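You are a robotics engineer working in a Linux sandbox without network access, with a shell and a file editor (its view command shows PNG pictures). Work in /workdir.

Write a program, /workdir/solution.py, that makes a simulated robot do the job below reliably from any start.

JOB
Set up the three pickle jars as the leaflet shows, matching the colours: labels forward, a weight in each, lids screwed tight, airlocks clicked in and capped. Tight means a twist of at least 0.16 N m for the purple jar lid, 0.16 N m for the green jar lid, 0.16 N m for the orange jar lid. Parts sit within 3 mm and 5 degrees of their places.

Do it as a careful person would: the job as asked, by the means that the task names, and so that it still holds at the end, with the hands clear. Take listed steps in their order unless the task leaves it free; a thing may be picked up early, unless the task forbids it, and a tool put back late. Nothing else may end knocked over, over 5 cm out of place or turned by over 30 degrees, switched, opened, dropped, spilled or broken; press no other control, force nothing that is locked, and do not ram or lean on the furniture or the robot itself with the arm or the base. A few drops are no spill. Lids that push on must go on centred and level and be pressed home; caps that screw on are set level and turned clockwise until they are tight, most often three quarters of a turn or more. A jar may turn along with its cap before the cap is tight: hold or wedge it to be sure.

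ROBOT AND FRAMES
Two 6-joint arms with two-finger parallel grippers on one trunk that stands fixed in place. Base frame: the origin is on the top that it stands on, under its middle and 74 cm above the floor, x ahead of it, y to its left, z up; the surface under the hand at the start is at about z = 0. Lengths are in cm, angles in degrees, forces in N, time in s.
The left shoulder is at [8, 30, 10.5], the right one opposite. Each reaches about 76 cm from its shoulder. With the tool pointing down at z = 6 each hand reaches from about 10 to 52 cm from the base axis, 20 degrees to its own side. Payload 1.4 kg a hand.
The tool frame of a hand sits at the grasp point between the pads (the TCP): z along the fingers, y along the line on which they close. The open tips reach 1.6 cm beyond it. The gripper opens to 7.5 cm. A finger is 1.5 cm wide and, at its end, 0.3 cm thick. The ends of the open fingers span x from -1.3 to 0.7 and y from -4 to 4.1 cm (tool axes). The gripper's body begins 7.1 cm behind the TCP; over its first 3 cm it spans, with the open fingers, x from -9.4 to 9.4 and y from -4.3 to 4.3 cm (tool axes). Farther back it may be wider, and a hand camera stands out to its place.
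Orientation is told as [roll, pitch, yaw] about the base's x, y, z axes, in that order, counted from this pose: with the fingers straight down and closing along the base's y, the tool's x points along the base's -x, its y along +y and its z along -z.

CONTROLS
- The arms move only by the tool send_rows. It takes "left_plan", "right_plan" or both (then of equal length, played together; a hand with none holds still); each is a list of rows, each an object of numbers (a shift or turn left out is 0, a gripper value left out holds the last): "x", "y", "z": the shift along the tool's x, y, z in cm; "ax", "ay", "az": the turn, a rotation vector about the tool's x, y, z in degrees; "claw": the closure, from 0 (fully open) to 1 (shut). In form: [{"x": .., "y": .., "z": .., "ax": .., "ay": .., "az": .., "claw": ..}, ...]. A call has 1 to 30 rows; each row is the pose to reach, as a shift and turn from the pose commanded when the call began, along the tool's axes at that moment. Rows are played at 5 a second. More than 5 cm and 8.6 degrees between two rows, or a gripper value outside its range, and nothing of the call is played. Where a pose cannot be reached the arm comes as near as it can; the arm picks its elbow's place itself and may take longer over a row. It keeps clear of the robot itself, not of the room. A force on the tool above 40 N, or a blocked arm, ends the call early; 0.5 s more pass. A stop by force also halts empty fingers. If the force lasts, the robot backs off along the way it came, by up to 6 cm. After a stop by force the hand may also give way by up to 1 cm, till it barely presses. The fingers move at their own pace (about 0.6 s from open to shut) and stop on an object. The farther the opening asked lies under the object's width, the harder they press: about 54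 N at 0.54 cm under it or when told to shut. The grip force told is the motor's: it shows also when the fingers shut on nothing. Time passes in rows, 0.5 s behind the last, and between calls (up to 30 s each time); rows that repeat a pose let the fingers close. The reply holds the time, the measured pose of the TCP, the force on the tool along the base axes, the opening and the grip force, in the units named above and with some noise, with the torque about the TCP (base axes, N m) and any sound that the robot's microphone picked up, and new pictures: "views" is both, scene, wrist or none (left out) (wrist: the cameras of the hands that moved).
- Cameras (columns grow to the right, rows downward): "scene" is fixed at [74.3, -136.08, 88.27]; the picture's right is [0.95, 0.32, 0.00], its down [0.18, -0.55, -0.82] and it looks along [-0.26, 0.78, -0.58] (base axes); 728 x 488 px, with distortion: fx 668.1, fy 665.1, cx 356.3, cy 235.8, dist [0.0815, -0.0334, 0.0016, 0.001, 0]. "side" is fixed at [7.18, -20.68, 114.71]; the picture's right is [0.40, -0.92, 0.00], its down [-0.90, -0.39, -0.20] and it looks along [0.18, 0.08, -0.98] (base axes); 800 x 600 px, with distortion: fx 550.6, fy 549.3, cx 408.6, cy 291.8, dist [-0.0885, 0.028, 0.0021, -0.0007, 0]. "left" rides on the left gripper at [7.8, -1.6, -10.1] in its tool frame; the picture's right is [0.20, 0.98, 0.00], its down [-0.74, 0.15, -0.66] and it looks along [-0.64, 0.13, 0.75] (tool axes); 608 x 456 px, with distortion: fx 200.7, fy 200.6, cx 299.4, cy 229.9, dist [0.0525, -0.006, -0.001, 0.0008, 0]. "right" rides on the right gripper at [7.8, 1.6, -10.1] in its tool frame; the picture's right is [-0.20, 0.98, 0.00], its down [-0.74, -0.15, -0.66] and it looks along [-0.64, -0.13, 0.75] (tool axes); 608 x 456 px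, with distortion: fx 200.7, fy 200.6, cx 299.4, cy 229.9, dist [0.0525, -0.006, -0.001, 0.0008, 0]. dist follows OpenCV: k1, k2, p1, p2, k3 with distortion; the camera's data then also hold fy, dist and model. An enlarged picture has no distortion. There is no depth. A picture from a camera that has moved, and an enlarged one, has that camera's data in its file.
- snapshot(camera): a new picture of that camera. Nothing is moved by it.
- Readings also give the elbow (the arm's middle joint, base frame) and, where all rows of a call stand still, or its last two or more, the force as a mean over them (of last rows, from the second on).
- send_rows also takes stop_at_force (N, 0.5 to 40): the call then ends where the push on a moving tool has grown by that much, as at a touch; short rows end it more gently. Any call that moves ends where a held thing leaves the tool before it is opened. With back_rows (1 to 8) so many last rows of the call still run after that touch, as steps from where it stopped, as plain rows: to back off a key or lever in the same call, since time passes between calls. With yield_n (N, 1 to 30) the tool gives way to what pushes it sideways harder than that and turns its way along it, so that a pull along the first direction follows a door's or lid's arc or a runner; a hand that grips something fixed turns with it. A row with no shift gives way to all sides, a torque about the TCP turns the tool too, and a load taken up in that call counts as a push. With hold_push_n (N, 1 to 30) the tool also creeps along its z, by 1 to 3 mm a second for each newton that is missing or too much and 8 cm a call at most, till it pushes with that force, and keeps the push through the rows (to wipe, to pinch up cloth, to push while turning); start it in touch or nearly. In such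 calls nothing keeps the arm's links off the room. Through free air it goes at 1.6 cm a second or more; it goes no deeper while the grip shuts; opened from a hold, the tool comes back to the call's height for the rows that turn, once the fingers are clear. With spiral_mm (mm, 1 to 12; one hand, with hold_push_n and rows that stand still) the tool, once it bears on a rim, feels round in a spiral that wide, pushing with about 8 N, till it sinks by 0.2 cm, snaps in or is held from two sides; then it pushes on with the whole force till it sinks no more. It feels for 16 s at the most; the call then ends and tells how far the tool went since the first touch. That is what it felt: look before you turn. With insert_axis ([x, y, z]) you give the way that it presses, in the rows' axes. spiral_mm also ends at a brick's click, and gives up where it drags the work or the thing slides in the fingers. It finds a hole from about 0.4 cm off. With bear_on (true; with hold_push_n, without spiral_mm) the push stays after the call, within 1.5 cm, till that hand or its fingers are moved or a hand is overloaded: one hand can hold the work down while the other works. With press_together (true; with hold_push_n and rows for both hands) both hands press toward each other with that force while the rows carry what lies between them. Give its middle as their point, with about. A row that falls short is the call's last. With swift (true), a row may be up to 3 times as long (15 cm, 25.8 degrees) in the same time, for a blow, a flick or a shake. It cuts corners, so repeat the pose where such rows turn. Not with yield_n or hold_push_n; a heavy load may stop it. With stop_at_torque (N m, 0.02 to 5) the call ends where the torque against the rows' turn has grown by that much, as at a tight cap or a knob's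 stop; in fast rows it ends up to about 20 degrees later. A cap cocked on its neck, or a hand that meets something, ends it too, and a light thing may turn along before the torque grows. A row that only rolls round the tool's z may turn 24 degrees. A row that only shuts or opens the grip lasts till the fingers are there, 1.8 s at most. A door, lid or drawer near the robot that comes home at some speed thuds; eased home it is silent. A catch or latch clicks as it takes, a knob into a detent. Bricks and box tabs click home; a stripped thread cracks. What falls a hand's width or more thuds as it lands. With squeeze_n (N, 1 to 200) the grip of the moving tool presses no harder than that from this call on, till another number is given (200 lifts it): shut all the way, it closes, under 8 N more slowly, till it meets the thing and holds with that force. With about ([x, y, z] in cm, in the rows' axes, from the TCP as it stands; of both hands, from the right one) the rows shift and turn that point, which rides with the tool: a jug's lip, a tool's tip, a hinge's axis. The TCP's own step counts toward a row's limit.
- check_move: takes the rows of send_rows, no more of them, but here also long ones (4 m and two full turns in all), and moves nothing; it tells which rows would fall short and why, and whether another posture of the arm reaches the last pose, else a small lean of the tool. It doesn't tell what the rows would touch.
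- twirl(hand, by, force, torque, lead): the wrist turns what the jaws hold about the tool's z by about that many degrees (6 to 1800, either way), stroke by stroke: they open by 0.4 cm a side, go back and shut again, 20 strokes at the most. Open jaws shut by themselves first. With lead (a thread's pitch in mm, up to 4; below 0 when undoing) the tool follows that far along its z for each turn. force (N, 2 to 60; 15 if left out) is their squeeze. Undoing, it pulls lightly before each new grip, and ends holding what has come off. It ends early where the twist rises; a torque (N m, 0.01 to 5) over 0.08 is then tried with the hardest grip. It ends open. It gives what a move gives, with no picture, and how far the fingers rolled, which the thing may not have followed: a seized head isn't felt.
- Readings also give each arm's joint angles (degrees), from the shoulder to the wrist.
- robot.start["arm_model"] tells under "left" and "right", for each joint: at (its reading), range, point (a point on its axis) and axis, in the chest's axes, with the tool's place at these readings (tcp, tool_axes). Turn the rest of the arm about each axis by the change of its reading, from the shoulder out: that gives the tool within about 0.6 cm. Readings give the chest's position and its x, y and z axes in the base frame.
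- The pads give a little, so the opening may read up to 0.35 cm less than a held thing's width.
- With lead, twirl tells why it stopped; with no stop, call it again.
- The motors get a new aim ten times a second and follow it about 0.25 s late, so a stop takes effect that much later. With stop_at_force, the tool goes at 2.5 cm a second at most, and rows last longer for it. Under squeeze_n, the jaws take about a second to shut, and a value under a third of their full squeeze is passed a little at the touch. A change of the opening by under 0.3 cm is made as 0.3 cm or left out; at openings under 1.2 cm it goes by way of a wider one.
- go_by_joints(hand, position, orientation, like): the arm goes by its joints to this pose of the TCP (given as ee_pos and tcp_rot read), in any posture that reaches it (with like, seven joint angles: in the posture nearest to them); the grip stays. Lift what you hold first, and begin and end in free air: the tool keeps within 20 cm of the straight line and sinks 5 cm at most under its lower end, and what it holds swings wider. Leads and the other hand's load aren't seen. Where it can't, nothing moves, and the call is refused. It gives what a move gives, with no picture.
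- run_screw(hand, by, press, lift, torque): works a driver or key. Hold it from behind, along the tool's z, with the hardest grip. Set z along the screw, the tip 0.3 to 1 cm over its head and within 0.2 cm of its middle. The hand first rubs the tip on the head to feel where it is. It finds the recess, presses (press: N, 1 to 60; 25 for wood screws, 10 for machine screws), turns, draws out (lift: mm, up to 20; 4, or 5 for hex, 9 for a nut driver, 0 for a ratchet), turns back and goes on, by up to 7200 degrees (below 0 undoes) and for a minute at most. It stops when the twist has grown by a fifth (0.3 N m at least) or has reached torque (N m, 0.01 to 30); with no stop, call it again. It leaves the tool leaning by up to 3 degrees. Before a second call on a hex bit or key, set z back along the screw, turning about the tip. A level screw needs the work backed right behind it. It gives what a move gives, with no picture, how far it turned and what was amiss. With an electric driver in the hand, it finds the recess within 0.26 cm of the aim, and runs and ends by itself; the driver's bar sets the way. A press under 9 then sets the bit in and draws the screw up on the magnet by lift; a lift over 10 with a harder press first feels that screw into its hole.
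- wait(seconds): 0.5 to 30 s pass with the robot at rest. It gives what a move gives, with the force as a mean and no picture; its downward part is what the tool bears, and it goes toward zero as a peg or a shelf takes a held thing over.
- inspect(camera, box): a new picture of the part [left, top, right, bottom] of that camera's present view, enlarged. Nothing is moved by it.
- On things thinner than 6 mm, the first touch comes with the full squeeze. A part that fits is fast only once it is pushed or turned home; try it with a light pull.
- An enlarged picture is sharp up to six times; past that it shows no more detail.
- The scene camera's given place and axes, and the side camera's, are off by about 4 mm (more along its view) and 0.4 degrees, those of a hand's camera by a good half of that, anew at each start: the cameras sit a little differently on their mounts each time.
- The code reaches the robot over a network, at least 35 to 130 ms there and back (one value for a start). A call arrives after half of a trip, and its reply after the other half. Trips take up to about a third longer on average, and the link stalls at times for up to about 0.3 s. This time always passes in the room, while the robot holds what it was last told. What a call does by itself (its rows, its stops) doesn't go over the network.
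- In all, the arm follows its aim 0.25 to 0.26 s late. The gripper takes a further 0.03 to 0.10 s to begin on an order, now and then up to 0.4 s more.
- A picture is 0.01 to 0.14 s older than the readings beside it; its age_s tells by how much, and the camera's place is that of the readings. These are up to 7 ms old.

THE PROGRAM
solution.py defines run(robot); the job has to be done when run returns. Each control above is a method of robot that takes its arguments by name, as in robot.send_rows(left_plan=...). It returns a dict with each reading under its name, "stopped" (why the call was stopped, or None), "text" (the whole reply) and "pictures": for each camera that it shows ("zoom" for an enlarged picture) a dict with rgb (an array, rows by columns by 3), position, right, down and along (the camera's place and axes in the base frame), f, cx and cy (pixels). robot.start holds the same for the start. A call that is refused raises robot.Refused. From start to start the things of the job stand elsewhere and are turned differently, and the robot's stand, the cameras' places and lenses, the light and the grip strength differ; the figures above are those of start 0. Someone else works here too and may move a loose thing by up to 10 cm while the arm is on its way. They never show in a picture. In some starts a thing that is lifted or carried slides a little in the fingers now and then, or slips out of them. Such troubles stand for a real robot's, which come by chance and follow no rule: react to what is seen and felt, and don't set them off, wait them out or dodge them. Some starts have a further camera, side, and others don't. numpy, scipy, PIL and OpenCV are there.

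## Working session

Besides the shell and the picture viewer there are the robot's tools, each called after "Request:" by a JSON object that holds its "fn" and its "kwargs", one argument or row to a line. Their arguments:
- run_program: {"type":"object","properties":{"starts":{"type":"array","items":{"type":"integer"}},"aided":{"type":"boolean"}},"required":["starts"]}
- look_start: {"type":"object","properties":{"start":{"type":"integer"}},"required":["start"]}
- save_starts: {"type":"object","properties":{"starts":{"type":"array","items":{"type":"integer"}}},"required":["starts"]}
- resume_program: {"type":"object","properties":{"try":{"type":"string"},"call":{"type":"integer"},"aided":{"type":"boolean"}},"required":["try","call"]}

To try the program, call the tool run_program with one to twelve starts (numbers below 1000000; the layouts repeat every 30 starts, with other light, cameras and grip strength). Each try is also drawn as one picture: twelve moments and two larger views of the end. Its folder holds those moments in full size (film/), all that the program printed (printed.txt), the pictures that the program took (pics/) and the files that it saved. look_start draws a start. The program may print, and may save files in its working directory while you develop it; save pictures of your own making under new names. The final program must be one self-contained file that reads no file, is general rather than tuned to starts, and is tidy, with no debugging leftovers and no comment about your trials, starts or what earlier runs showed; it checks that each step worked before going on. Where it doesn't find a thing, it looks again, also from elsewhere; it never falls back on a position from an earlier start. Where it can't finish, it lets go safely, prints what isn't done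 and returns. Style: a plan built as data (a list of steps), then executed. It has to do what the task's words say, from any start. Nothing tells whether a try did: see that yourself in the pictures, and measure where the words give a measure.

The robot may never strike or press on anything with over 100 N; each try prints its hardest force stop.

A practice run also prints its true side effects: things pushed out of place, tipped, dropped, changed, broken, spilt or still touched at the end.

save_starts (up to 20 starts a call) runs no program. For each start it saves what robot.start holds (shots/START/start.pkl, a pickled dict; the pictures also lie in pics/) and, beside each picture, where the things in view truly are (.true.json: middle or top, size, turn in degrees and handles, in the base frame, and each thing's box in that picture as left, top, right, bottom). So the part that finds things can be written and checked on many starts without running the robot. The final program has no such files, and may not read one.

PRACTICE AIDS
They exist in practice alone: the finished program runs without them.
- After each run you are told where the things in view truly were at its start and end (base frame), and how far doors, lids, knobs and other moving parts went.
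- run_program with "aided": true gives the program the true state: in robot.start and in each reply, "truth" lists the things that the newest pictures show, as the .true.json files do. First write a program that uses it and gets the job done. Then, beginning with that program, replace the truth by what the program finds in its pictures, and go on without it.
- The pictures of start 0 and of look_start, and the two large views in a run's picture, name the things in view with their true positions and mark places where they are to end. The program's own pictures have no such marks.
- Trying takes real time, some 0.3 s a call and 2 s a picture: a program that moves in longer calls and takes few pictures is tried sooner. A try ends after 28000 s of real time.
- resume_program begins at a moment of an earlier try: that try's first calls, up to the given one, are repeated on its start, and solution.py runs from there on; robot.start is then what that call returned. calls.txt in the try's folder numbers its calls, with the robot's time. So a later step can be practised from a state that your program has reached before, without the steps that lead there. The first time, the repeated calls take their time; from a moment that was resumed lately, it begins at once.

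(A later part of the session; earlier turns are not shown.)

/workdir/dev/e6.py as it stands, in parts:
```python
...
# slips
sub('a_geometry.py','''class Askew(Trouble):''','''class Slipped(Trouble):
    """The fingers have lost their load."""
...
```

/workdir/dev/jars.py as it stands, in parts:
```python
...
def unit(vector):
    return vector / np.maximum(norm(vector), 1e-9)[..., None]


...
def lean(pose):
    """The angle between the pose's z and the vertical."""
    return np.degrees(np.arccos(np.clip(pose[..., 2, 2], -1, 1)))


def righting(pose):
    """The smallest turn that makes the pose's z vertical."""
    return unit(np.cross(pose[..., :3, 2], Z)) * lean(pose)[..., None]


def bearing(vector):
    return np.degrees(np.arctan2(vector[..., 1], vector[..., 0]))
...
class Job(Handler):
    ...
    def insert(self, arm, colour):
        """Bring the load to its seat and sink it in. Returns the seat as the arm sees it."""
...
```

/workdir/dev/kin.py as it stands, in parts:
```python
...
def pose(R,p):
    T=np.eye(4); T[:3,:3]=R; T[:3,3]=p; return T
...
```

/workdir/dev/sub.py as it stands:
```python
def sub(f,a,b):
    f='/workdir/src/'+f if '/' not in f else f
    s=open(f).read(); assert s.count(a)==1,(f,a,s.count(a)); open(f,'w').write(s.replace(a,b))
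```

```bash
cd /workdir; cat src/d_vision.py src/e_finding.py
```

```text
# ---------------------------------------------------------------- measuring in pictures

# Each colour's hues (where they begin, are sure, and end) and the saturation at which it is sure.
HUES = {'purple': ((270, 288, 346, 360), 0.42), 'green': ((48, 62, 132, 150), 0.42),
        'orange': ((12, 20, 31, 38), 0.5), 'wood': ((24, 32, 48, 58), 0.33)}
ON_TOP = ('top', 'dark', 'bright', 'hollow')  # the looks of pieces that show from above only


def saturation(rgb):
    return np.ptp(rgb, axis=-1) / (rgb.max(-1) + 12)


def tint(rgb, colour, faint=False):
    """How surely (0 to 1) the pixels have this colour, which is faint behind glass."""
    hues, sure = HUES[colour]
    hue = cv2.cvtColor(np.float32(rgb), cv2.COLOR_RGB2HSV)[..., 0] if rgb.size else rgb[..., 0]
    strength = np.interp(saturation(rgb), (0.04, 0.16, sure), (0, 0.7, 1)) if faint else ramp(saturation(rgb), 0.14, sure)
    return np.float32(np.interp(hue, hues, (0, 1, 1, 0)) * strength)


def edge_likeness(look, colour, inner, outer):
    """How well (0 to 1) the colours inside and outside an edge suit a piece with this look."""
    light = (inner.sum(-1) + 20) / (outer.sum(-1) + 20)
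    if look in ('paint', 'pickles', 'wood'):
        colour = 'wood' if look == 'wood' else colour
        return ramp(tint(inner, colour) - tint(outer, colour), 0.12, 0.5)
    if look in ('plastic', 'thin plastic'):
        as_vivid = ramp(np.ptp(outer, axis=-1) / (np.ptp(inner, axis=-1) + 1), 0.5, 0.85)
        return ramp(tint(inner, colour) - tint(outer, colour) * as_vivid, 0.12, 0.5) * (1 if look == 'plastic' else 0.5)
    if look == 'dark':
        return tint(outer, colour) * ramp(light, 0.87, 0.6)
    if look == 'hollow':
        return 0.5 * tint(outer, 'wood') * ramp(light, 0.92, 0.7)
    if look == 'cavity':
        return ramp(light, 0.95, 0.8) * (tint(outer, colour) if colour else ramp(saturation(outer), 0.35, 0.2))
    if look == 'glass':
        return 0.6 - 0.5 * tint(inner, colour) * ramp(tint(outer, colour), 0.6, 0.2)
    if look == 'label':
        return ramp((inner.min(-1) + 10) / (outer.min(-1) + 10), 1.2, 1.6) * ramp(saturation(outer) - saturation(inner), 0.04, 0.16)
    if look == 'top':
        return tint(inner, colour) * ramp(light, 1.05, 1.2)
    if look == 'bright':
        return ramp(saturation(inner), 0.35, 0.2) * ramp(light, 1.02, 1.15)
    return ramp(saturation(inner), 0.5, 0.35)


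def camera_pose(picture):
    u, _, v = np.linalg.svd(np.column_stack([picture['right'], picture['down'], picture['along']]))
    pose = frame(picture['position'])
    pose[:3, :3] = u @ v
    return pose


class View:
    """A picture with its camera's pose and lens, and the convex point sets that hide parts of it."""

    def __init__(self, picture, pose, balance, screens=()):
        self.image = cv2.GaussianBlur(picture['rgb'].astype(np.float32), (0, 0), 0.7) * np.float32(balance)
        self.size = np.array(self.image.shape[1::-1])
        self.focal = np.array([picture['f'], picture.get('fy', picture['f'])])
        self.centre = np.array([picture['cx'], picture['cy']])
        self.lens = picture.get('dist', (0, 0, 0, 0))[:4]
        self.pose = pose
        self.screens = list(screens)

    def depth(self, points):
        return (points - place(self.pose)) @ self.pose[:3, 2]

    def flat(self, points):
        local = to_local(self.pose, points)
        return local[..., :2] / np.maximum(local[..., 2:], 0.05)

    def pixel(self, points):
        x, y = np.moveaxis(self.flat(points), -1, 0)
        k1, k2, p1, p2 = self.lens
        r2 = np.minimum(x * x + y * y, 4)
        scale = 1 + k1 * r2 + k2 * r2 * r2
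        bent = [x * scale + 2 * p1 * x * y + p2 * (r2 + 2 * x * x), y * scale + p1 * (r2 + 2 * y * y) + 2 * p2 * x * y]
        return np.stack(bent, -1) * self.focal + self.centre

    def shows(self, pixels, margin=3):
        return ((pixels >= margin) & (pixels <= self.size - 1 - margin)).all(-1)

    def sample(self, pixels, image=None):
        image = self.image if image is None else image
        where = pixels.astype(np.float32).reshape(len(pixels), -1, 2)
        values = cv2.remap(image, where, None, cv2.INTER_LINEAR, borderMode=cv2.BORDER_REPLICATE)
        return values.reshape(pixels.shape[:-1] + image.shape[2:])

    def offset(self, seen, due):
        """The level shift from a point to the line of sight of another."""
        to_seen, to_due = seen - place(self.pose), due - place(self.pose)
        return to_seen * to_due[2] / to_seen[2] - to_due

    def hull(self, points):
        """The points that make the outline of a convex set, in order."""
        points = points[self.depth(points) > 0.8]
        if len(points) < 3:
            return points[:0]
        return points[cv2.convexHull(self.flat(points).astype(np.float32), returnPoints=False)[:, 0]]

    def covers(self, hull, points, margin):
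        """Which points appear inside an outline, or within a margin (as an angle in radians) of it."""
        if len(hull) < 3:
            return np.zeros(len(points), bool)
        corners = self.flat(hull)
        outward = unit(np.roll(corners, -1, 0) - corners)[:, ::-1] * [1, -1]
        return (self.flat(points) @ outward.T - (corners * outward).sum(1) < margin).all(1)

    def hides(self, points, margin=0.012):
        hidden = np.zeros(len(points), bool)
        for screen in self.screens:
            covered = self.covers(self.hull(screen), points, margin)
            if covered.any():
                walls = ConvexHull(screen).equations
                outward = walls[(points @ walls[:, :3].T + walls[:, 3]).argmax(1), :3]
                hidden |= covered & ((outward * unit(place(self.pose) - points)).sum(1) < 0.25)
        return hidden


def turned_away(piece, eye):
    """Whether a piece that shows from one side only has its back to the eye."""
    points, look = piece
    middle = points.mean(0)
    if look == 'label':
        return unit(eye - middle) @ unit(middle * [1, 1, 0]) < 0.3
    return look in ON_TOP and eye[2] < points[:, 2].min() + 1 or look == 'cavity' and eye[2] > -2


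def outline(view, shape, pose):
    """The outline of a shape: its points in sight, their tangents and pieces, and what share of all they are."""
    hulls = [view.hull(apply(pose, points)) for points, _ in shape.pieces]
    spacing = max(0.06, 2.5 * norm(place(pose) - place(view.pose)) / view.focal[0])
    parts, eye = [np.zeros((0, 7))], to_local(pose, place(view.pose))
    for index, hull in enumerate(hulls):
        if len(hull) < 3 or turned_away(shape.pieces[index], eye):
            continue
        sides = np.roll(hull, -1, 0) - hull
        ends = np.cumsum(norm(sides))
        along = np.arange(spacing / 2, ends[-1], spacing * (0.4 if shape.pieces[index][1] == 'label' else 1))
        side = np.searchsorted(ends, along)
        tangents = unit(sides[side])
        points = hull[side] + sides[side] - tangents * (ends[side] - along)[:, None]
        keep = np.ones(len(points), bool)
        for other, (_, look) in enumerate(shape.pieces):
            if other != index and look == shape.pieces[index][1] and look not in ('hollow', 'label'):
                keep &= ~view.covers(hulls[other], points, -0.001)
        parts.append(np.c_[points, tangents, np.full(len(points), index)][keep])
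    edges = np.vstack(parts)
    seen = view.shows(view.pixel(edges[:, :3])) & ~view.hides(edges[:, :3])
    return edges[seen, :3], edges[seen, 3:6], edges[seen, 6], seen.sum() / max(len(seen), 1)


def edges_across(view, thing, pixels, outward, pieces, reach):
    """The offsets and scores of the edges that lie on short lines across an outline."""
    steps = np.arange(-reach - 4, reach + 5)
    lines = pixels[:, None] + steps[:, None] * outward[:, None]
    along = outward[:, None, ::-1] * [1.5, -1.5]
    colours = sum(view.sample(lines + k * along) for k in (-1, 0, 1)) / 3
    slope = norm(colours[:, 2:] - colours[:, :-2]) * 160 / (colours[:, 1:-1].max(-1) + 40)
    before, peak, after = slope[:, 2:-4], slope[:, 3:-3], slope[:, 4:-2]
    inner, outer = (colours[:, 1:-7] + colours[:, 2:-6]) / 2, (colours[:, 6:-2] + colours[:, 7:-1]) / 2
    sharpness = peak - np.minimum(slope[:, :-6], slope[:, 6:])
    scores = ramp(np.minimum(sharpness, 3 * sharpness - peak), 3, 14) * (peak > before) * (peak >= after)
    scores *= view.shows(lines[:, 4:-4])
    for index, (_, look) in enumerate(thing.shape.pieces):
        own = pieces == index
        scores[own] *= edge_likeness(look, thing.colour, inner[own], outer[own])
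    offsets = steps[4:-4] + 0.5 * (before - after) / np.minimum(before - 2 * peak + after, -1e-6)
    return np.where(scores > 0, offsets, 0), scores.astype(float)


def consensus(offsets, scores, slopes, amounts, blur, draws=600):
    """Of many changes that put a few outline points on edges, the one that puts the most of them there."""
    count, reach = slopes.shape[1], offsets.shape[1] // 2
    if not scores.any():
        return -amounts
    drawn = np.random.default_rng(0).choice(scores.size, (draws, count + 1), p=scores.ravel() / scores.sum())
    chosen = slopes[drawn // scores.shape[1]] / blur
    stiffness = np.swapaxes(chosen, 1, 2) @ chosen + np.eye(count)
    pull = np.einsum('dpc,dp->dc', chosen, offsets.ravel()[drawn] / blur) - amounts
    changes = np.vstack([np.zeros(count), np.linalg.solve(stiffness, pull[..., None])[..., 0]])
    steps = np.arange(-reach, reach + 1)
    support = np.minimum(scores @ np.exp(-0.5 * ((steps[:, None] - steps) / blur) ** 2), 1)
    expected = np.rint(changes @ slopes.T).astype(int)
    found = support[np.arange(len(slopes)), np.clip(expected, -reach, reach) + reach] * (np.abs(expected) <= reach)
    return changes[(found.mean(1) - 0.003 * np.square(amounts + changes).sum(1)).argmax()]


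@dataclass
class Fit:
    pose: np.ndarray
    quality: float  # the share of the visible outline that lies on a suitable edge
    in_sight: float  # the share of the outline that is visible
    by_piece: list  # the quality of each piece's outline
    amounts: np.ndarray
    covariance: np.ndarray


def fit(view, thing, start, freedom, reaches=(20, 10, 5, 3)):
    """Move a thing from a start pose until its outline lies on the picture's edges.

    The columns of freedom are the shifts and turns (in the start's axes) that are one standard deviation.
    """
    count = freedom.shape[1]

    def pose_at(amounts):
        step = amounts @ freedom.T
        return start @ frame(step[..., :3], step[..., 3:])

    amounts, weights, stiffness = np.zeros(count), np.zeros(1), np.eye(count)
    for reach in reaches:
        pose = pose_at(amounts)
        points, tangents, pieces, in_sight = outline(view, thing.shape, pose)
        if len(points) < 12:
            return Fit(start, 0.0, 0.0, [0.0] * len(thing.shape.pieces), np.zeros(count), np.eye(count))
        pixels = view.pixel(points)
        outward = unit(view.pixel(points + 0.01 * tangents) - pixels)[:, ::-1] * [1, -1]
        offsets, scores = edges_across(view, thing, pixels, outward, pieces, reach)
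        nudged = apply(pose_at(amounts + 1e-3 * np.eye(count)), to_local(pose, points))
        slopes = ((view.pixel(nudged) - pixels) * outward).sum(-1).T / 1e-3
        change = consensus(offsets, scores, slopes, amounts, max(reach / 9, 1.0))
        for blur in np.repeat(np.geomspace(max(reach / 6, 1.5), max(reach / 12, 0.8), 3), 2):
            misses = offsets - (slopes @ change)[:, None]
            pulls = scores * np.exp(-0.5 * (misses / blur) ** 2)
            total = pulls.sum(1)
            weights = total / (total + 0.05)
            weighted = slopes.T * weights / (4 * blur * blur)
            stiffness = weighted @ slopes + np.eye(count)
            change += np.linalg.solve(stiffness, weighted @ ((pulls * misses).sum(1) / (total + 1e-9)) - amounts - change)
        amounts = amounts + change
    by_piece = [weights[pieces == index].sum() / max((pieces == index).sum(), 1) for index in range(len(thing.shape.pieces))]
    due = np.array([look != 'label' for _, look in thing.shape.pieces])[pieces.astype(int)]
    return Fit(pose_at(amounts), weights.sum() / max(due.sum(), 12), in_sight, by_piece, amounts, np.linalg.inv(stiffness))


def freedom(pose, about, axes, shifts, turns):
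    """Freedom for a fit: spreads of shifts along the given axes, and of turns round them at a point."""
    axes, lever = pose[:3, :3].T @ axes, to_local(pose, about)
    turning = axes * turns
    return np.block([[axes * shifts, np.radians(np.cross(lever, turning.T).T)], [np.zeros((3, 3)), turning]])


class Calibration:
    """A Kalman filter over both arms' errors and the rack's place, fed with pictures of the rack."""

    def __init__(self, mounts):
        self.mounts = mounts
        self.state = np.zeros(2 * len(ERROR_SPREAD) + 3)
        self.covariance = np.diag(np.square(2 * ERROR_SPREAD + [1.5, 1.5, 3.0]))

    def errors(self, hand, state=None):
        first = len(ERROR_SPREAD) * (hand == 'right')
        return (self.state if state is None else state)[..., first:first + len(ERROR_SPREAD)]

    def shift(self, hand, state=None):
        """What makes up for the errors in the working posture, where the TCP truly is where it reads."""
        posture = np.array([0, 25, 72.5, 82.5, 0, 0])
        return place(forward(hand, posture) - forward(hand, posture + joint_errors(posture, self.errors(hand, state))))

    def tool(self, hand, reading, state=None):
        """Where the tool truly is when it reads so."""
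        joints = backward(hand, reading)
        return moved(forward(hand, joints + joint_errors(joints, self.errors(hand, state))), self.shift(hand, state))

    def joints(self, hand, tool, straightest=ELBOW_BEND):
        """The joint readings at which the tool truly is there."""
        joints = backward(hand, moved(tool, -self.shift(hand)), straightest)
        return joints - joint_errors(joints, self.errors(hand))

    def camera(self, hand, reading, state=None):
        errors = self.errors(hand, state)
        return self.tool(hand, reading, state) @ frame(errors[..., 12:15], errors[..., 15:]) @ self.mounts[hand]

    def rack(self, state=None):
        x, y, yaw = np.moveaxis((self.state if state is None else state)[..., -3:], -1, 0)
        return frame(np.stack([x, y, 0 * x], -1), yaw[..., None] * Z)

    def learn(self, hand, reading, view, rack):
        """Take in a picture. Returns the rack's pose as this arm has to aim at it from here, or None."""
        states = self.state + 1e-3 * np.vstack([np.zeros(len(self.state)), np.eye(len(self.state))])
        seen = np.linalg.inv(self.camera(hand, reading, states)) @ self.rack(states)
        slopes = between(seen[0], seen[1:]).T / 1e-3
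        start = view.pose @ seen[0]
        play = freedom(start, place(view.pose), np.eye(3), [0.06] * 3, [0.2] * 3)
        spread = np.linalg.cholesky(slopes @ self.covariance @ slopes.T + play @ play.T)
        pixels = 2.5 * view.focal[0] * math.sqrt(np.square(spread[:3]).sum()) / norm(place(seen[0]))
        found = fit(view, rack, start, spread, search_reaches(pixels))
        if found.quality < 0.45 or found.in_sight < 0.12:
            return None
        gain = self.covariance @ slopes.T @ np.linalg.inv(spread).T
        self.state = self.state + gain @ found.amounts
        self.covariance = self.covariance + gain @ (found.covariance - np.eye(6)) @ gain.T
        return self.camera(hand, reading) @ np.linalg.inv(view.pose) @ found.pose


def search_reaches(pixels):
    """Ever shorter search lines for a fit whose start may be so many pixels off."""
    return [reach for reach in (48, 32, 20, 20, 10, 10) if reach < 1.6 * pixels] + [6, 4, 3]


# ---------------------------------------------------------------- finding things in pictures

def stances(kind, tilts=None):
    """The poses in which a thing leans so (by default: as usual) with its middle over the origin."""
    shape, step = SHAPES[kind], 15.0 if kind in PARTS else 5.0
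    return np.concatenate([spin(Z, np.arange(0, 360 if tilt % 180 else shape.period, step)) @ stance(kind, tilt)
                           for tilt in tilts or shape.tilts[:1]])


@functools.cache
def probes(kind):
    """Points inside the part of a thing that has its colour, and points round that part."""
    shape = SHAPES[kind]
    pieces = [points for points, look in shape.pieces if look == shape.pieces[0][1]]
    inner = np.vstack([points - 0.35 * np.clip(points - points.mean(0), -1, 1) for points in pieces])
    whole = np.vstack(pieces)
    x, y, _ = np.abs(whole).max(0) + 1.0
    if kind == 'leaflet':
        inner = apply(BOARD @ frame([0, 0, 15.2], 90 * X), border(19.5, 13.7))
        outer = apply(BOARD @ frame([0, 0, 15.2], 90 * X), border(23, 17.2))
    elif kind in ('rack', 'stand'):
        outer = border(x, y) + 0.8 * Z
    else:
        outer = rings(*((x * (1.2 if kind == 'jar' else 1), z) for z in np.quantile(whole[:, 2], (0.2, 0.6))))[::3]
    return np.random.default_rng(0).permutation(inner)[:56], outer


def border(half_x, half_y):
    """Points round a level rectangle."""
    along = np.linspace(-1, 1, 10)
    return np.vstack([grid(along, (-1, 1), (0,)), grid((-1, 1), along, (0,))]) * [half_x, half_y, 0]


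def likeness(view, thing):
    """A picture of how much the pixels look like the thing; nothing where they are screened."""
    if thing.kind in ('weight', 'cap', 'leaflet'):
        image = 1.5 * np.log((view.image * np.float32([1, 1.05, 1.2])).min(-1) + 20)  # they are a warm white
    elif (thing.kind, thing.colour) == ('airlock', 'orange'):  # wood in the shade has its hue, but is duller
        image = tint(view.image, thing.colour) * np.ptp(view.image, axis=-1) / 110
    else:
        image = tint(view.image, thing.colour or 'wood', faint=thing.kind == 'airlock')
    for screen in view.screens:
        hull = view.hull(screen)
        if len(hull) > 2:
            cv2.fillConvexPoly(image, np.clip(view.pixel(hull), -9999, 9999).round().astype(np.int32), np.nan)
    return np.pad(image, 1, constant_values=np.nan)


def contrasts(view, image, kind, poses, step=1):
    """For each pose, by how much more a likeness picture holds inside the thing than round it."""
    def values(points):
        points = apply(poses, points[::step])
        pixels = np.where(view.depth(points)[..., None] > 1, view.pixel(points), -1)
        x, y = np.moveaxis(np.clip(pixels.round() + 1, 0, view.size + 1).astype(int), -1, 0)
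        return np.sort(image[y, x], -1)

    def share(values, part):
        return np.take_along_axis(values, (part * np.isfinite(values).sum(-1, keepdims=True)).astype(int), -1)[..., 0]

    inner, outer = map(values, probes(kind))
    inside = np.mean([share(inner, part) for part in (0.05, 0.15, 0.3, 0.5, 0.7)], 0)
    outside = np.mean([share(outer, part) for part in (0.3, 0.45, 0.6, 0.75, 0.85)], 0)
    in_sight = np.isfinite(inner).mean(-1) * np.isfinite(outer).mean(-1)
    return np.nan_to_num((inside - outside) * ramp(in_sight, 0.1, 1) ** 0.4)


def likely_poses(view, thing, poses, count, apart):
    """Those of the poses that suit the picture best and lie apart."""
    image = likeness(view, thing)
    if len(poses) > 20000:
        rough = [contrasts(view, image, thing.kind, some, 7) for some in np.array_split(poses, len(poses) // 10000)]
        poses = poses[np.argsort(-np.concatenate(rough))[:10000]]
    poses = poses[view.shows(view.pixel(place(poses)), -view.size.max()) & (view.depth(place(poses)) > 1)]
    scores = contrasts(view, image, thing.kind, poses)
    ends = apply(poses, np.array([[0, 0, 0], [0, 0, 2 * thing.shape.middle], [thing.shape.period / 40, 0, 0]]))
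    chosen = []
    while len(chosen) < count and scores.max(initial=0) > 0.08:
        best = scores.argmax()
        chosen.append(poses[best])
        scores[norm(ends - ends[best]).max(1) < apart] = 0
    return chosen


def spread(poses, spots):
    return moved(poses, spots[:, None]).reshape(-1, 4, 4)


def fit_resting(view, thing, pose, doubt):
    """Fit a thing that rests within about doubt of a pose."""
    middle = place(pose @ frame(thing.shape.middle * Z))
    tilt = 2.5 if thing.kind == 'airlock' or lean(pose) > 60 else 4 if lean(pose) > 5 else 1.5 if thing.pocket else 0.05
    turn = 0.01 if thing.kind in ROUND and abs(pose[2, 2]) > 0.9 else (6 if thing.kind in PARTS else 2.5) * doubt
    far = view.depth(middle) > 40
    leeway = freedom(pose, middle, np.eye(3), [doubt, doubt, 0.05 if far else 0.3], [tilt, tilt, turn])
    return fit(view, thing, pose, leeway, search_reaches(2 * doubt * view.focal[0] / view.depth(middle)))


def best_of(fits):
    return max(filter(None, fits), key=lambda found: found.quality * found.in_sight ** 0.3, default=None)


def locate(view, thing, poses, count, apart):
    """The best fit of a thing that begins at one of the likeliest of these poses, or None."""
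    return best_of(fit_resting(view, thing, pose, apart / 2) for pose in likely_poses(view, thing, poses, count, apart))


def slide(hold, later):
    """How far a thing has slid and turned at the pads from one hold to another."""
    change = between(frame(Z), later @ np.linalg.inv(hold) @ frame(Z))
    return norm(change[:3]), norm(change[3:])


def fit_held(view, thing, tool, hold, first_hold):
    """Fit a thing that may have slid and turned between the pads."""
    pads = tool @ frame(Z)

    def fit_from(pose, play, reaches):
        leeway = freedom(pose, place(pads), tool[:3, :3], [0.3 * play, 0.15, 0.3 * play], [0.4, 3.0 * play, 0.4])
        return fit(view, thing, pose, leeway, reaches)

    slides = grid(np.linspace(-1.2, 1.2, 9), (0,), np.linspace(-1.2, 1.2, 9), (0,), np.linspace(-30, 30, 13), (0,))
    poses = pads @ frame(slides[:, :3], slides[:, 3:]) @ frame(-Z) @ hold
    unmoved = fit_from(tool @ hold, 1, (20, 10, 6, 4))
    starts = [*moved(tool @ first_hold, np.outer((0, -0.7, -2), Z)), *likely_poses(view, thing, poses, 3, 0.4)]
    others = [fit_from(pose, 2, (48, 32, 20, 10, 6, 4)) for pose in starts]

    def merit(found):
        shift, turn = slide(first_hold, np.linalg.inv(tool) @ found.pose)
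        return found.quality * ramp(found.in_sight, 0, unmoved.in_sight + 1e-9) + 0.03 * (found is unmoved) - 0.03 * shift - 0.005 * turn

    return max([unmoved, *others], key=merit)


def face_colours(view, pose, xs, y, zs):
    """The colours on a patch of a thing's front face, and how clearly (0 to 1) the view shows them."""
    points = apply(pose, grid(xs, (y,), zs))
    pixels = view.pixel(points)
    seen = view.shows(pixels) & ~view.hides(points) & (view.depth(points) > 1)
    square_on = unit(points.mean(0) - place(view.pose)) @ pose[:3, 1]
    return view.sample(pixels[:, None])[seen], ramp(square_on, 0.2, 0.55) * ramp(seen.mean(), 0.3, 0.9)


def note_labels(view, jar, found):
    """Add what a fit shows to the evidence for each face of a jar: above 0 if it looks labelled, below if not."""
    if lean(found.pose) > 30:
        return
    evidence = []
    for pose, outlined in zip(found.pose @ FACES, ramp(np.array(found.by_piece[-4:]), 0.3, 0.6)):
        colours, clarity = face_colours(view, pose, np.linspace(-1.5, 1.5, 9), -2.8, np.linspace(3.5, 4.7, 5))
        evidence.append(clarity and clarity * (2 * outlined - (1 - outlined) * ramp(tint(colours, jar.colour).mean(), 0.2, 0.5)))
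    jar.labels = np.clip(jar.labels + np.array(evidence), -1, 2)


def rack_labels(view, pose):
    """For the rack's front and back and each pocket along it, how much the label there has each colour."""
    labels = np.zeros((2, 3, 3))
    for side, pocket in itertools.product(range(2), range(3)):
        colours, clarity = face_colours(view, pose @ spin(Z, 180 * side), POCKETS[pocket] + np.linspace(-3.7, 3.7, 31), -4.5,
                                        np.linspace(0.3, 2.1, 8))
        labels[side, pocket] = [clarity and clarity * tint(colours, colour, colour != 'orange').mean() for colour in COLOURS]
    return labels
```

```bash
cd /workdir/dev; cat > build.sh <<'E'
#!/bin/bash
cd /workdir/src; python3 - <<'P'
import glob
open('/workdir/dev/jars.py','w').write('\n\n\n'.join(open(f).read().strip('\n') for f in sorted(glob.glob('[a-z]_*.py')))+'\n')
P
E
bash build.sh; python3 - <<'E'
import ast,collections,re
src=open('/workdir/dev/jars.py').read(); t=ast.parse(src)
names=collections.Counter(re.findall(r'[A-Za-z_]\w*',src))
for n in ast.walk(t):
    if isinstance(n,(ast.FunctionDef,ast.ClassDef)) and names[n.name]<2: print('unused',n.name)
    if isinstance(n,ast.FunctionDef):
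        used={x.id for x in ast.walk(n) if isinstance(x,ast.Name) and isinstance(x.ctx,ast.Load)}
        for a in n.args.args:
            if a.arg not in used and a.arg!='self': print('unused arg',n.name,a.arg)
        for x in ast.walk(n):
            if isinstance(x,ast.Name) and isinstance(x.ctx,ast.Store) and x.id not in used and x.id!='_': print('unused var',n.name,x.id)
for n in t.body:
    if isinstance(n,ast.Assign):
        for x in ast.walk(n.targets[0]):
            if isinstance(x,ast.Name) and names[x.id]<2: print('unused const',x.id)
L=src.split('\n'); print(len(L),'lines; >130:',sum(len(l)>130 for l in L),'max',max(map(len,L)))
print([i for i,l in enumerate(L) if l.rstrip()!=l])
print(re.findall(r'\n{4,}',src))
E
grep -n '#' jars.py | grep -v -- '-----' | cut -c1-170 | head -70
```

```text
unused righting
unused __str__
2568 lines; >130: 14 max 137
[]
[]
185:JOINT_LOW = np.array([-148, -40, ELBOW_BEND + 15, -88, -80, -118])  # a straighter elbow makes the arm sway
187:JOINT_GIVE = np.array([0.15, 0.15, 0.2, 4.8, 4.4, 4.4])  # degrees per N m
191:# Balls (x, y, z, radius) that cover upper arm, forearm and wrist, each in its link's frame.
195:# The same for the gripper's motor, rails, camera stalk and camera, in the tool frame.
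200:# Cuts through a finger: z, the x of its sloped edge, its thickness. Its straight edge is at x = 0.7.
270:# The mast, which leans back, and the arms' pedestals with their plates.
287:# The spread of these errors, and of the shift and turn of the hand's camera on its mount.
319:    solids: list  # what it fills
320:    pieces: list  # convex pieces whose outlines show in a picture: (points, how the inside looks)
321:    middle: float = 0.0  # z of its middle
322:    grip_z: float = 0.0  # z at which the fingers take it
324:    seat: float = 0.0  # z of its origin over the table when it is fitted
325:    entry: float = 0.0  # how far above its seat it begins to go in
326:    period: float = 1.0  # the least turn about z after which its outline is the same
327:    tilts: tuple = (0,)  # the leans at which it can rest on the table, the usual one first
330:LABEL = grid((-1.85, 1.85), (-2.8,), (3.22, 4.96))  # the white field on a jar's front
371:    pocket: str = None  # the colour of the jar that it has been fitted to
372:    labels: np.ndarray = field(default_factory=lambda: np.zeros(4))  # the evidence for a label on each of a jar's faces
373:    turned: float = 0.0  # how far a lid has been screwed on
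415:# Each colour's hues (where they begin, are sure, and end) and the saturation at which it is sure.
418:ON_TOP = ('top', 'dark', 'bright', 'hollow')  # the looks of pieces that show from above only
605:    quality: float  # the share of the visible outline that lies on a suitable edge
606:    in_sight: float  # the share of the outline that is visible
607:    by_piece: list  # the quality of each piece's outline
750:        image = 1.5 * np.log((view.image * np.float32([1, 1.05, 1.2])).min(-1) + 20)  # they are a warm white
751:    elif (thing.kind, thing.colour) == ('airlock', 'orange'):  # wood in the shade has its hue, but is duller
879:GENTLE = 9.0  # the force at which a careful move stops
880:LIGHT = 6.0  # a squeeze under which the pads give way before a jar tips
941:        self.hold = self.first_hold = None  # the held thing's pose in the tool frame: now, and when it was gripped
943:        self.snaps = 0  # how many have been heard
944:        self.shunned = []  # tool poses from which something has gone wrong
1088:PLAY = {'jar': 1.9, 'weight': 2.0, 'lid': 1.7, 'airlock': 1.55, 'cap': 1.65, 'stand': 1.8}  # between open fingers
1089:# Tilted more than this, a hand gives way sideways under a push, sees its load edge-on, and has no room in a jar's neck.
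1091:# The z at which the fingers take a part that has fallen over: from the side of its top, and of its foot.
1093:# Where a finger hooks a thing to drag it: how far behind its middle, how high, and how far the tip goes beyond.
1110:    if thing.kind == 'jar':  # it may also be held close under its shoulder
1231:    cost: float  # of this move and of those that have to follow
1273:    hook: np.ndarray  # the tool's pose, counted from the spot under the thing's middle
1274:    pull: np.ndarray  # the finger's way in one stroke
1275:    gain: np.ndarray  # the thing's way in one stroke
1276:    tools: np.ndarray  # on the thing, raised over it, and along the stroke
1310:        raised = [solid.at(frame(1.8 * Z)) for solid in solids[arm]]  # the stretched arm sags
1314:            margin = np.clip(room_round(thing, thing.pose, solids[arm]), 0.3, 1.2)  # ribbed rims that touch may cling
1392:    trees = [[[start]], [[goal]]]  # the clear ways that have been found from either end
1410:# The quality of a fit from which a thing counts as seen where it is expected.
1413:# Convex point sets that make up the robot's mast: foot, strut, neck and head.
1438:        self.unseen = []  # solids that stand in for things not found yet
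1621:# A weight may pass for a cap, but no cap for a weight; so the weight is tried first.
1623:# The sets of pieces that tell a part from others of its colour, and how well one set and the whole have to fit.
1642:        self.pockets = {}  # each colour's x along the rack
1643:        self.homes = []  # the stand as it was first seen, if it has been
1644:        self.lost = []  # things as they were last thought to be, before they were dropped or found to be gone
1890:            labelled = labels[..., :2].max(1).sum(1)  # by purple and green alone, as bare wood may pass for orange
1924:TIPPING = {'jar': 0, 'weight': 48, 'lid': 15, 'cap': 15}  # a lean from which a part safely drops onto its foot
1930:        self.under_way = []  # things for which others are being cleared away
2148:# How each part is set on its seat: how high over it the hand stops, the push that follows, how high the part then
2149:# rests, and from what height on it must have caught on the rim.
2152:TWIST = 0.3  # N m; well over the 0.16 that count as tight
2153:THREAD = 700  # about how far a lid turns from resting on its thread to tight
2154:CENTRED = 0.13  # how near to its jar's axis a weight is set
2155:SHIFTED = 0.2  # from how far off that axis it is set anew, though the lid is on
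2158:# Where a part is aimed at, from its seat, in one try after another.
2165:        self.reopened = None  # the colour of a jar that is being opened and closed again
2166:        self.flaws = []  # what has been done, but not as well as asked
2225:        too_low = thing.shape.seat + 4.5 - place(arm.camera)[2]  # seen edge-on, a seat's distance is unsure
2280:            arm.held = None  # it may have fallen onto its seat
2442:                sureness = spin(Z, bearing(ray))[:2, :2] * [ray[2] ** 2 / 0.025, 1 / 0.05]  # along the view, and across it
```

```bash
cd /workdir/dev; (OMP_NUM_THREADS=1 timeout 560 python mockjob.py 7 10 15 17 21 26 29 2 2>&1 | tail -20)
```

```text
7 ok missing 0 calls 369 rows 2747 cpu 21 picks 18 drags 0 clears 0 worst 7.2 stroke 125 left False []
10 ok missing 0 calls 400 rows 2935 cpu 38 picks 21 drags 0 clears 0 worst 9.4 stroke 125 left False []
17 ok missing 0 calls 420 rows 3091 cpu 38 picks 21 drags 2 clears 0 worst 14.4 stroke 125 left True []
15 ok missing 0 calls 464 rows 3424 cpu 57 picks 24 drags 4 clears 1 worst 9.0 stroke 125 left True []
26 ok missing 0 calls 385 rows 2931 cpu 30 picks 19 drags 0 clears 0 worst 9.1 stroke 125 left True []
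21 ok missing 0 calls 416 rows 3110 cpu 61 picks 22 drags 1 clears 0 worst 9.0 stroke 125 left False []
29 ok missing 0 calls 398 rows 2900 cpu 32 picks 21 drags 0 clears 0 worst 9.1 stroke 125 left False []
2 ok missing 0 calls 436 rows 3196 cpu 61 picks 22 drags 4 clears 1 worst 12.8 stroke 125 left False []
```

```bash
cd /workdir/dev; python - <<'E'
from sub import sub
sub('a_geometry.py','''def righting(pose):
    """The smallest turn that makes the pose's z vertical."""
    return unit(np.cross(pose[..., :3, 2], Z)) * lean(pose)[..., None]


''','')
E
bash build.sh; cp jars.py ../solution.py; python -c "import sys; sys.path.insert(0,'/workdir'); import solution"; rm -rf ../__pycache__; cd ..; cp -r src src_044; md5sum solution.py; df -h /workdir | tail -1
```

```text
b42da3bd95d5cbb8a4875360414d691d  solution.py
/dev/vda        252G   33G   49G  41% /
```

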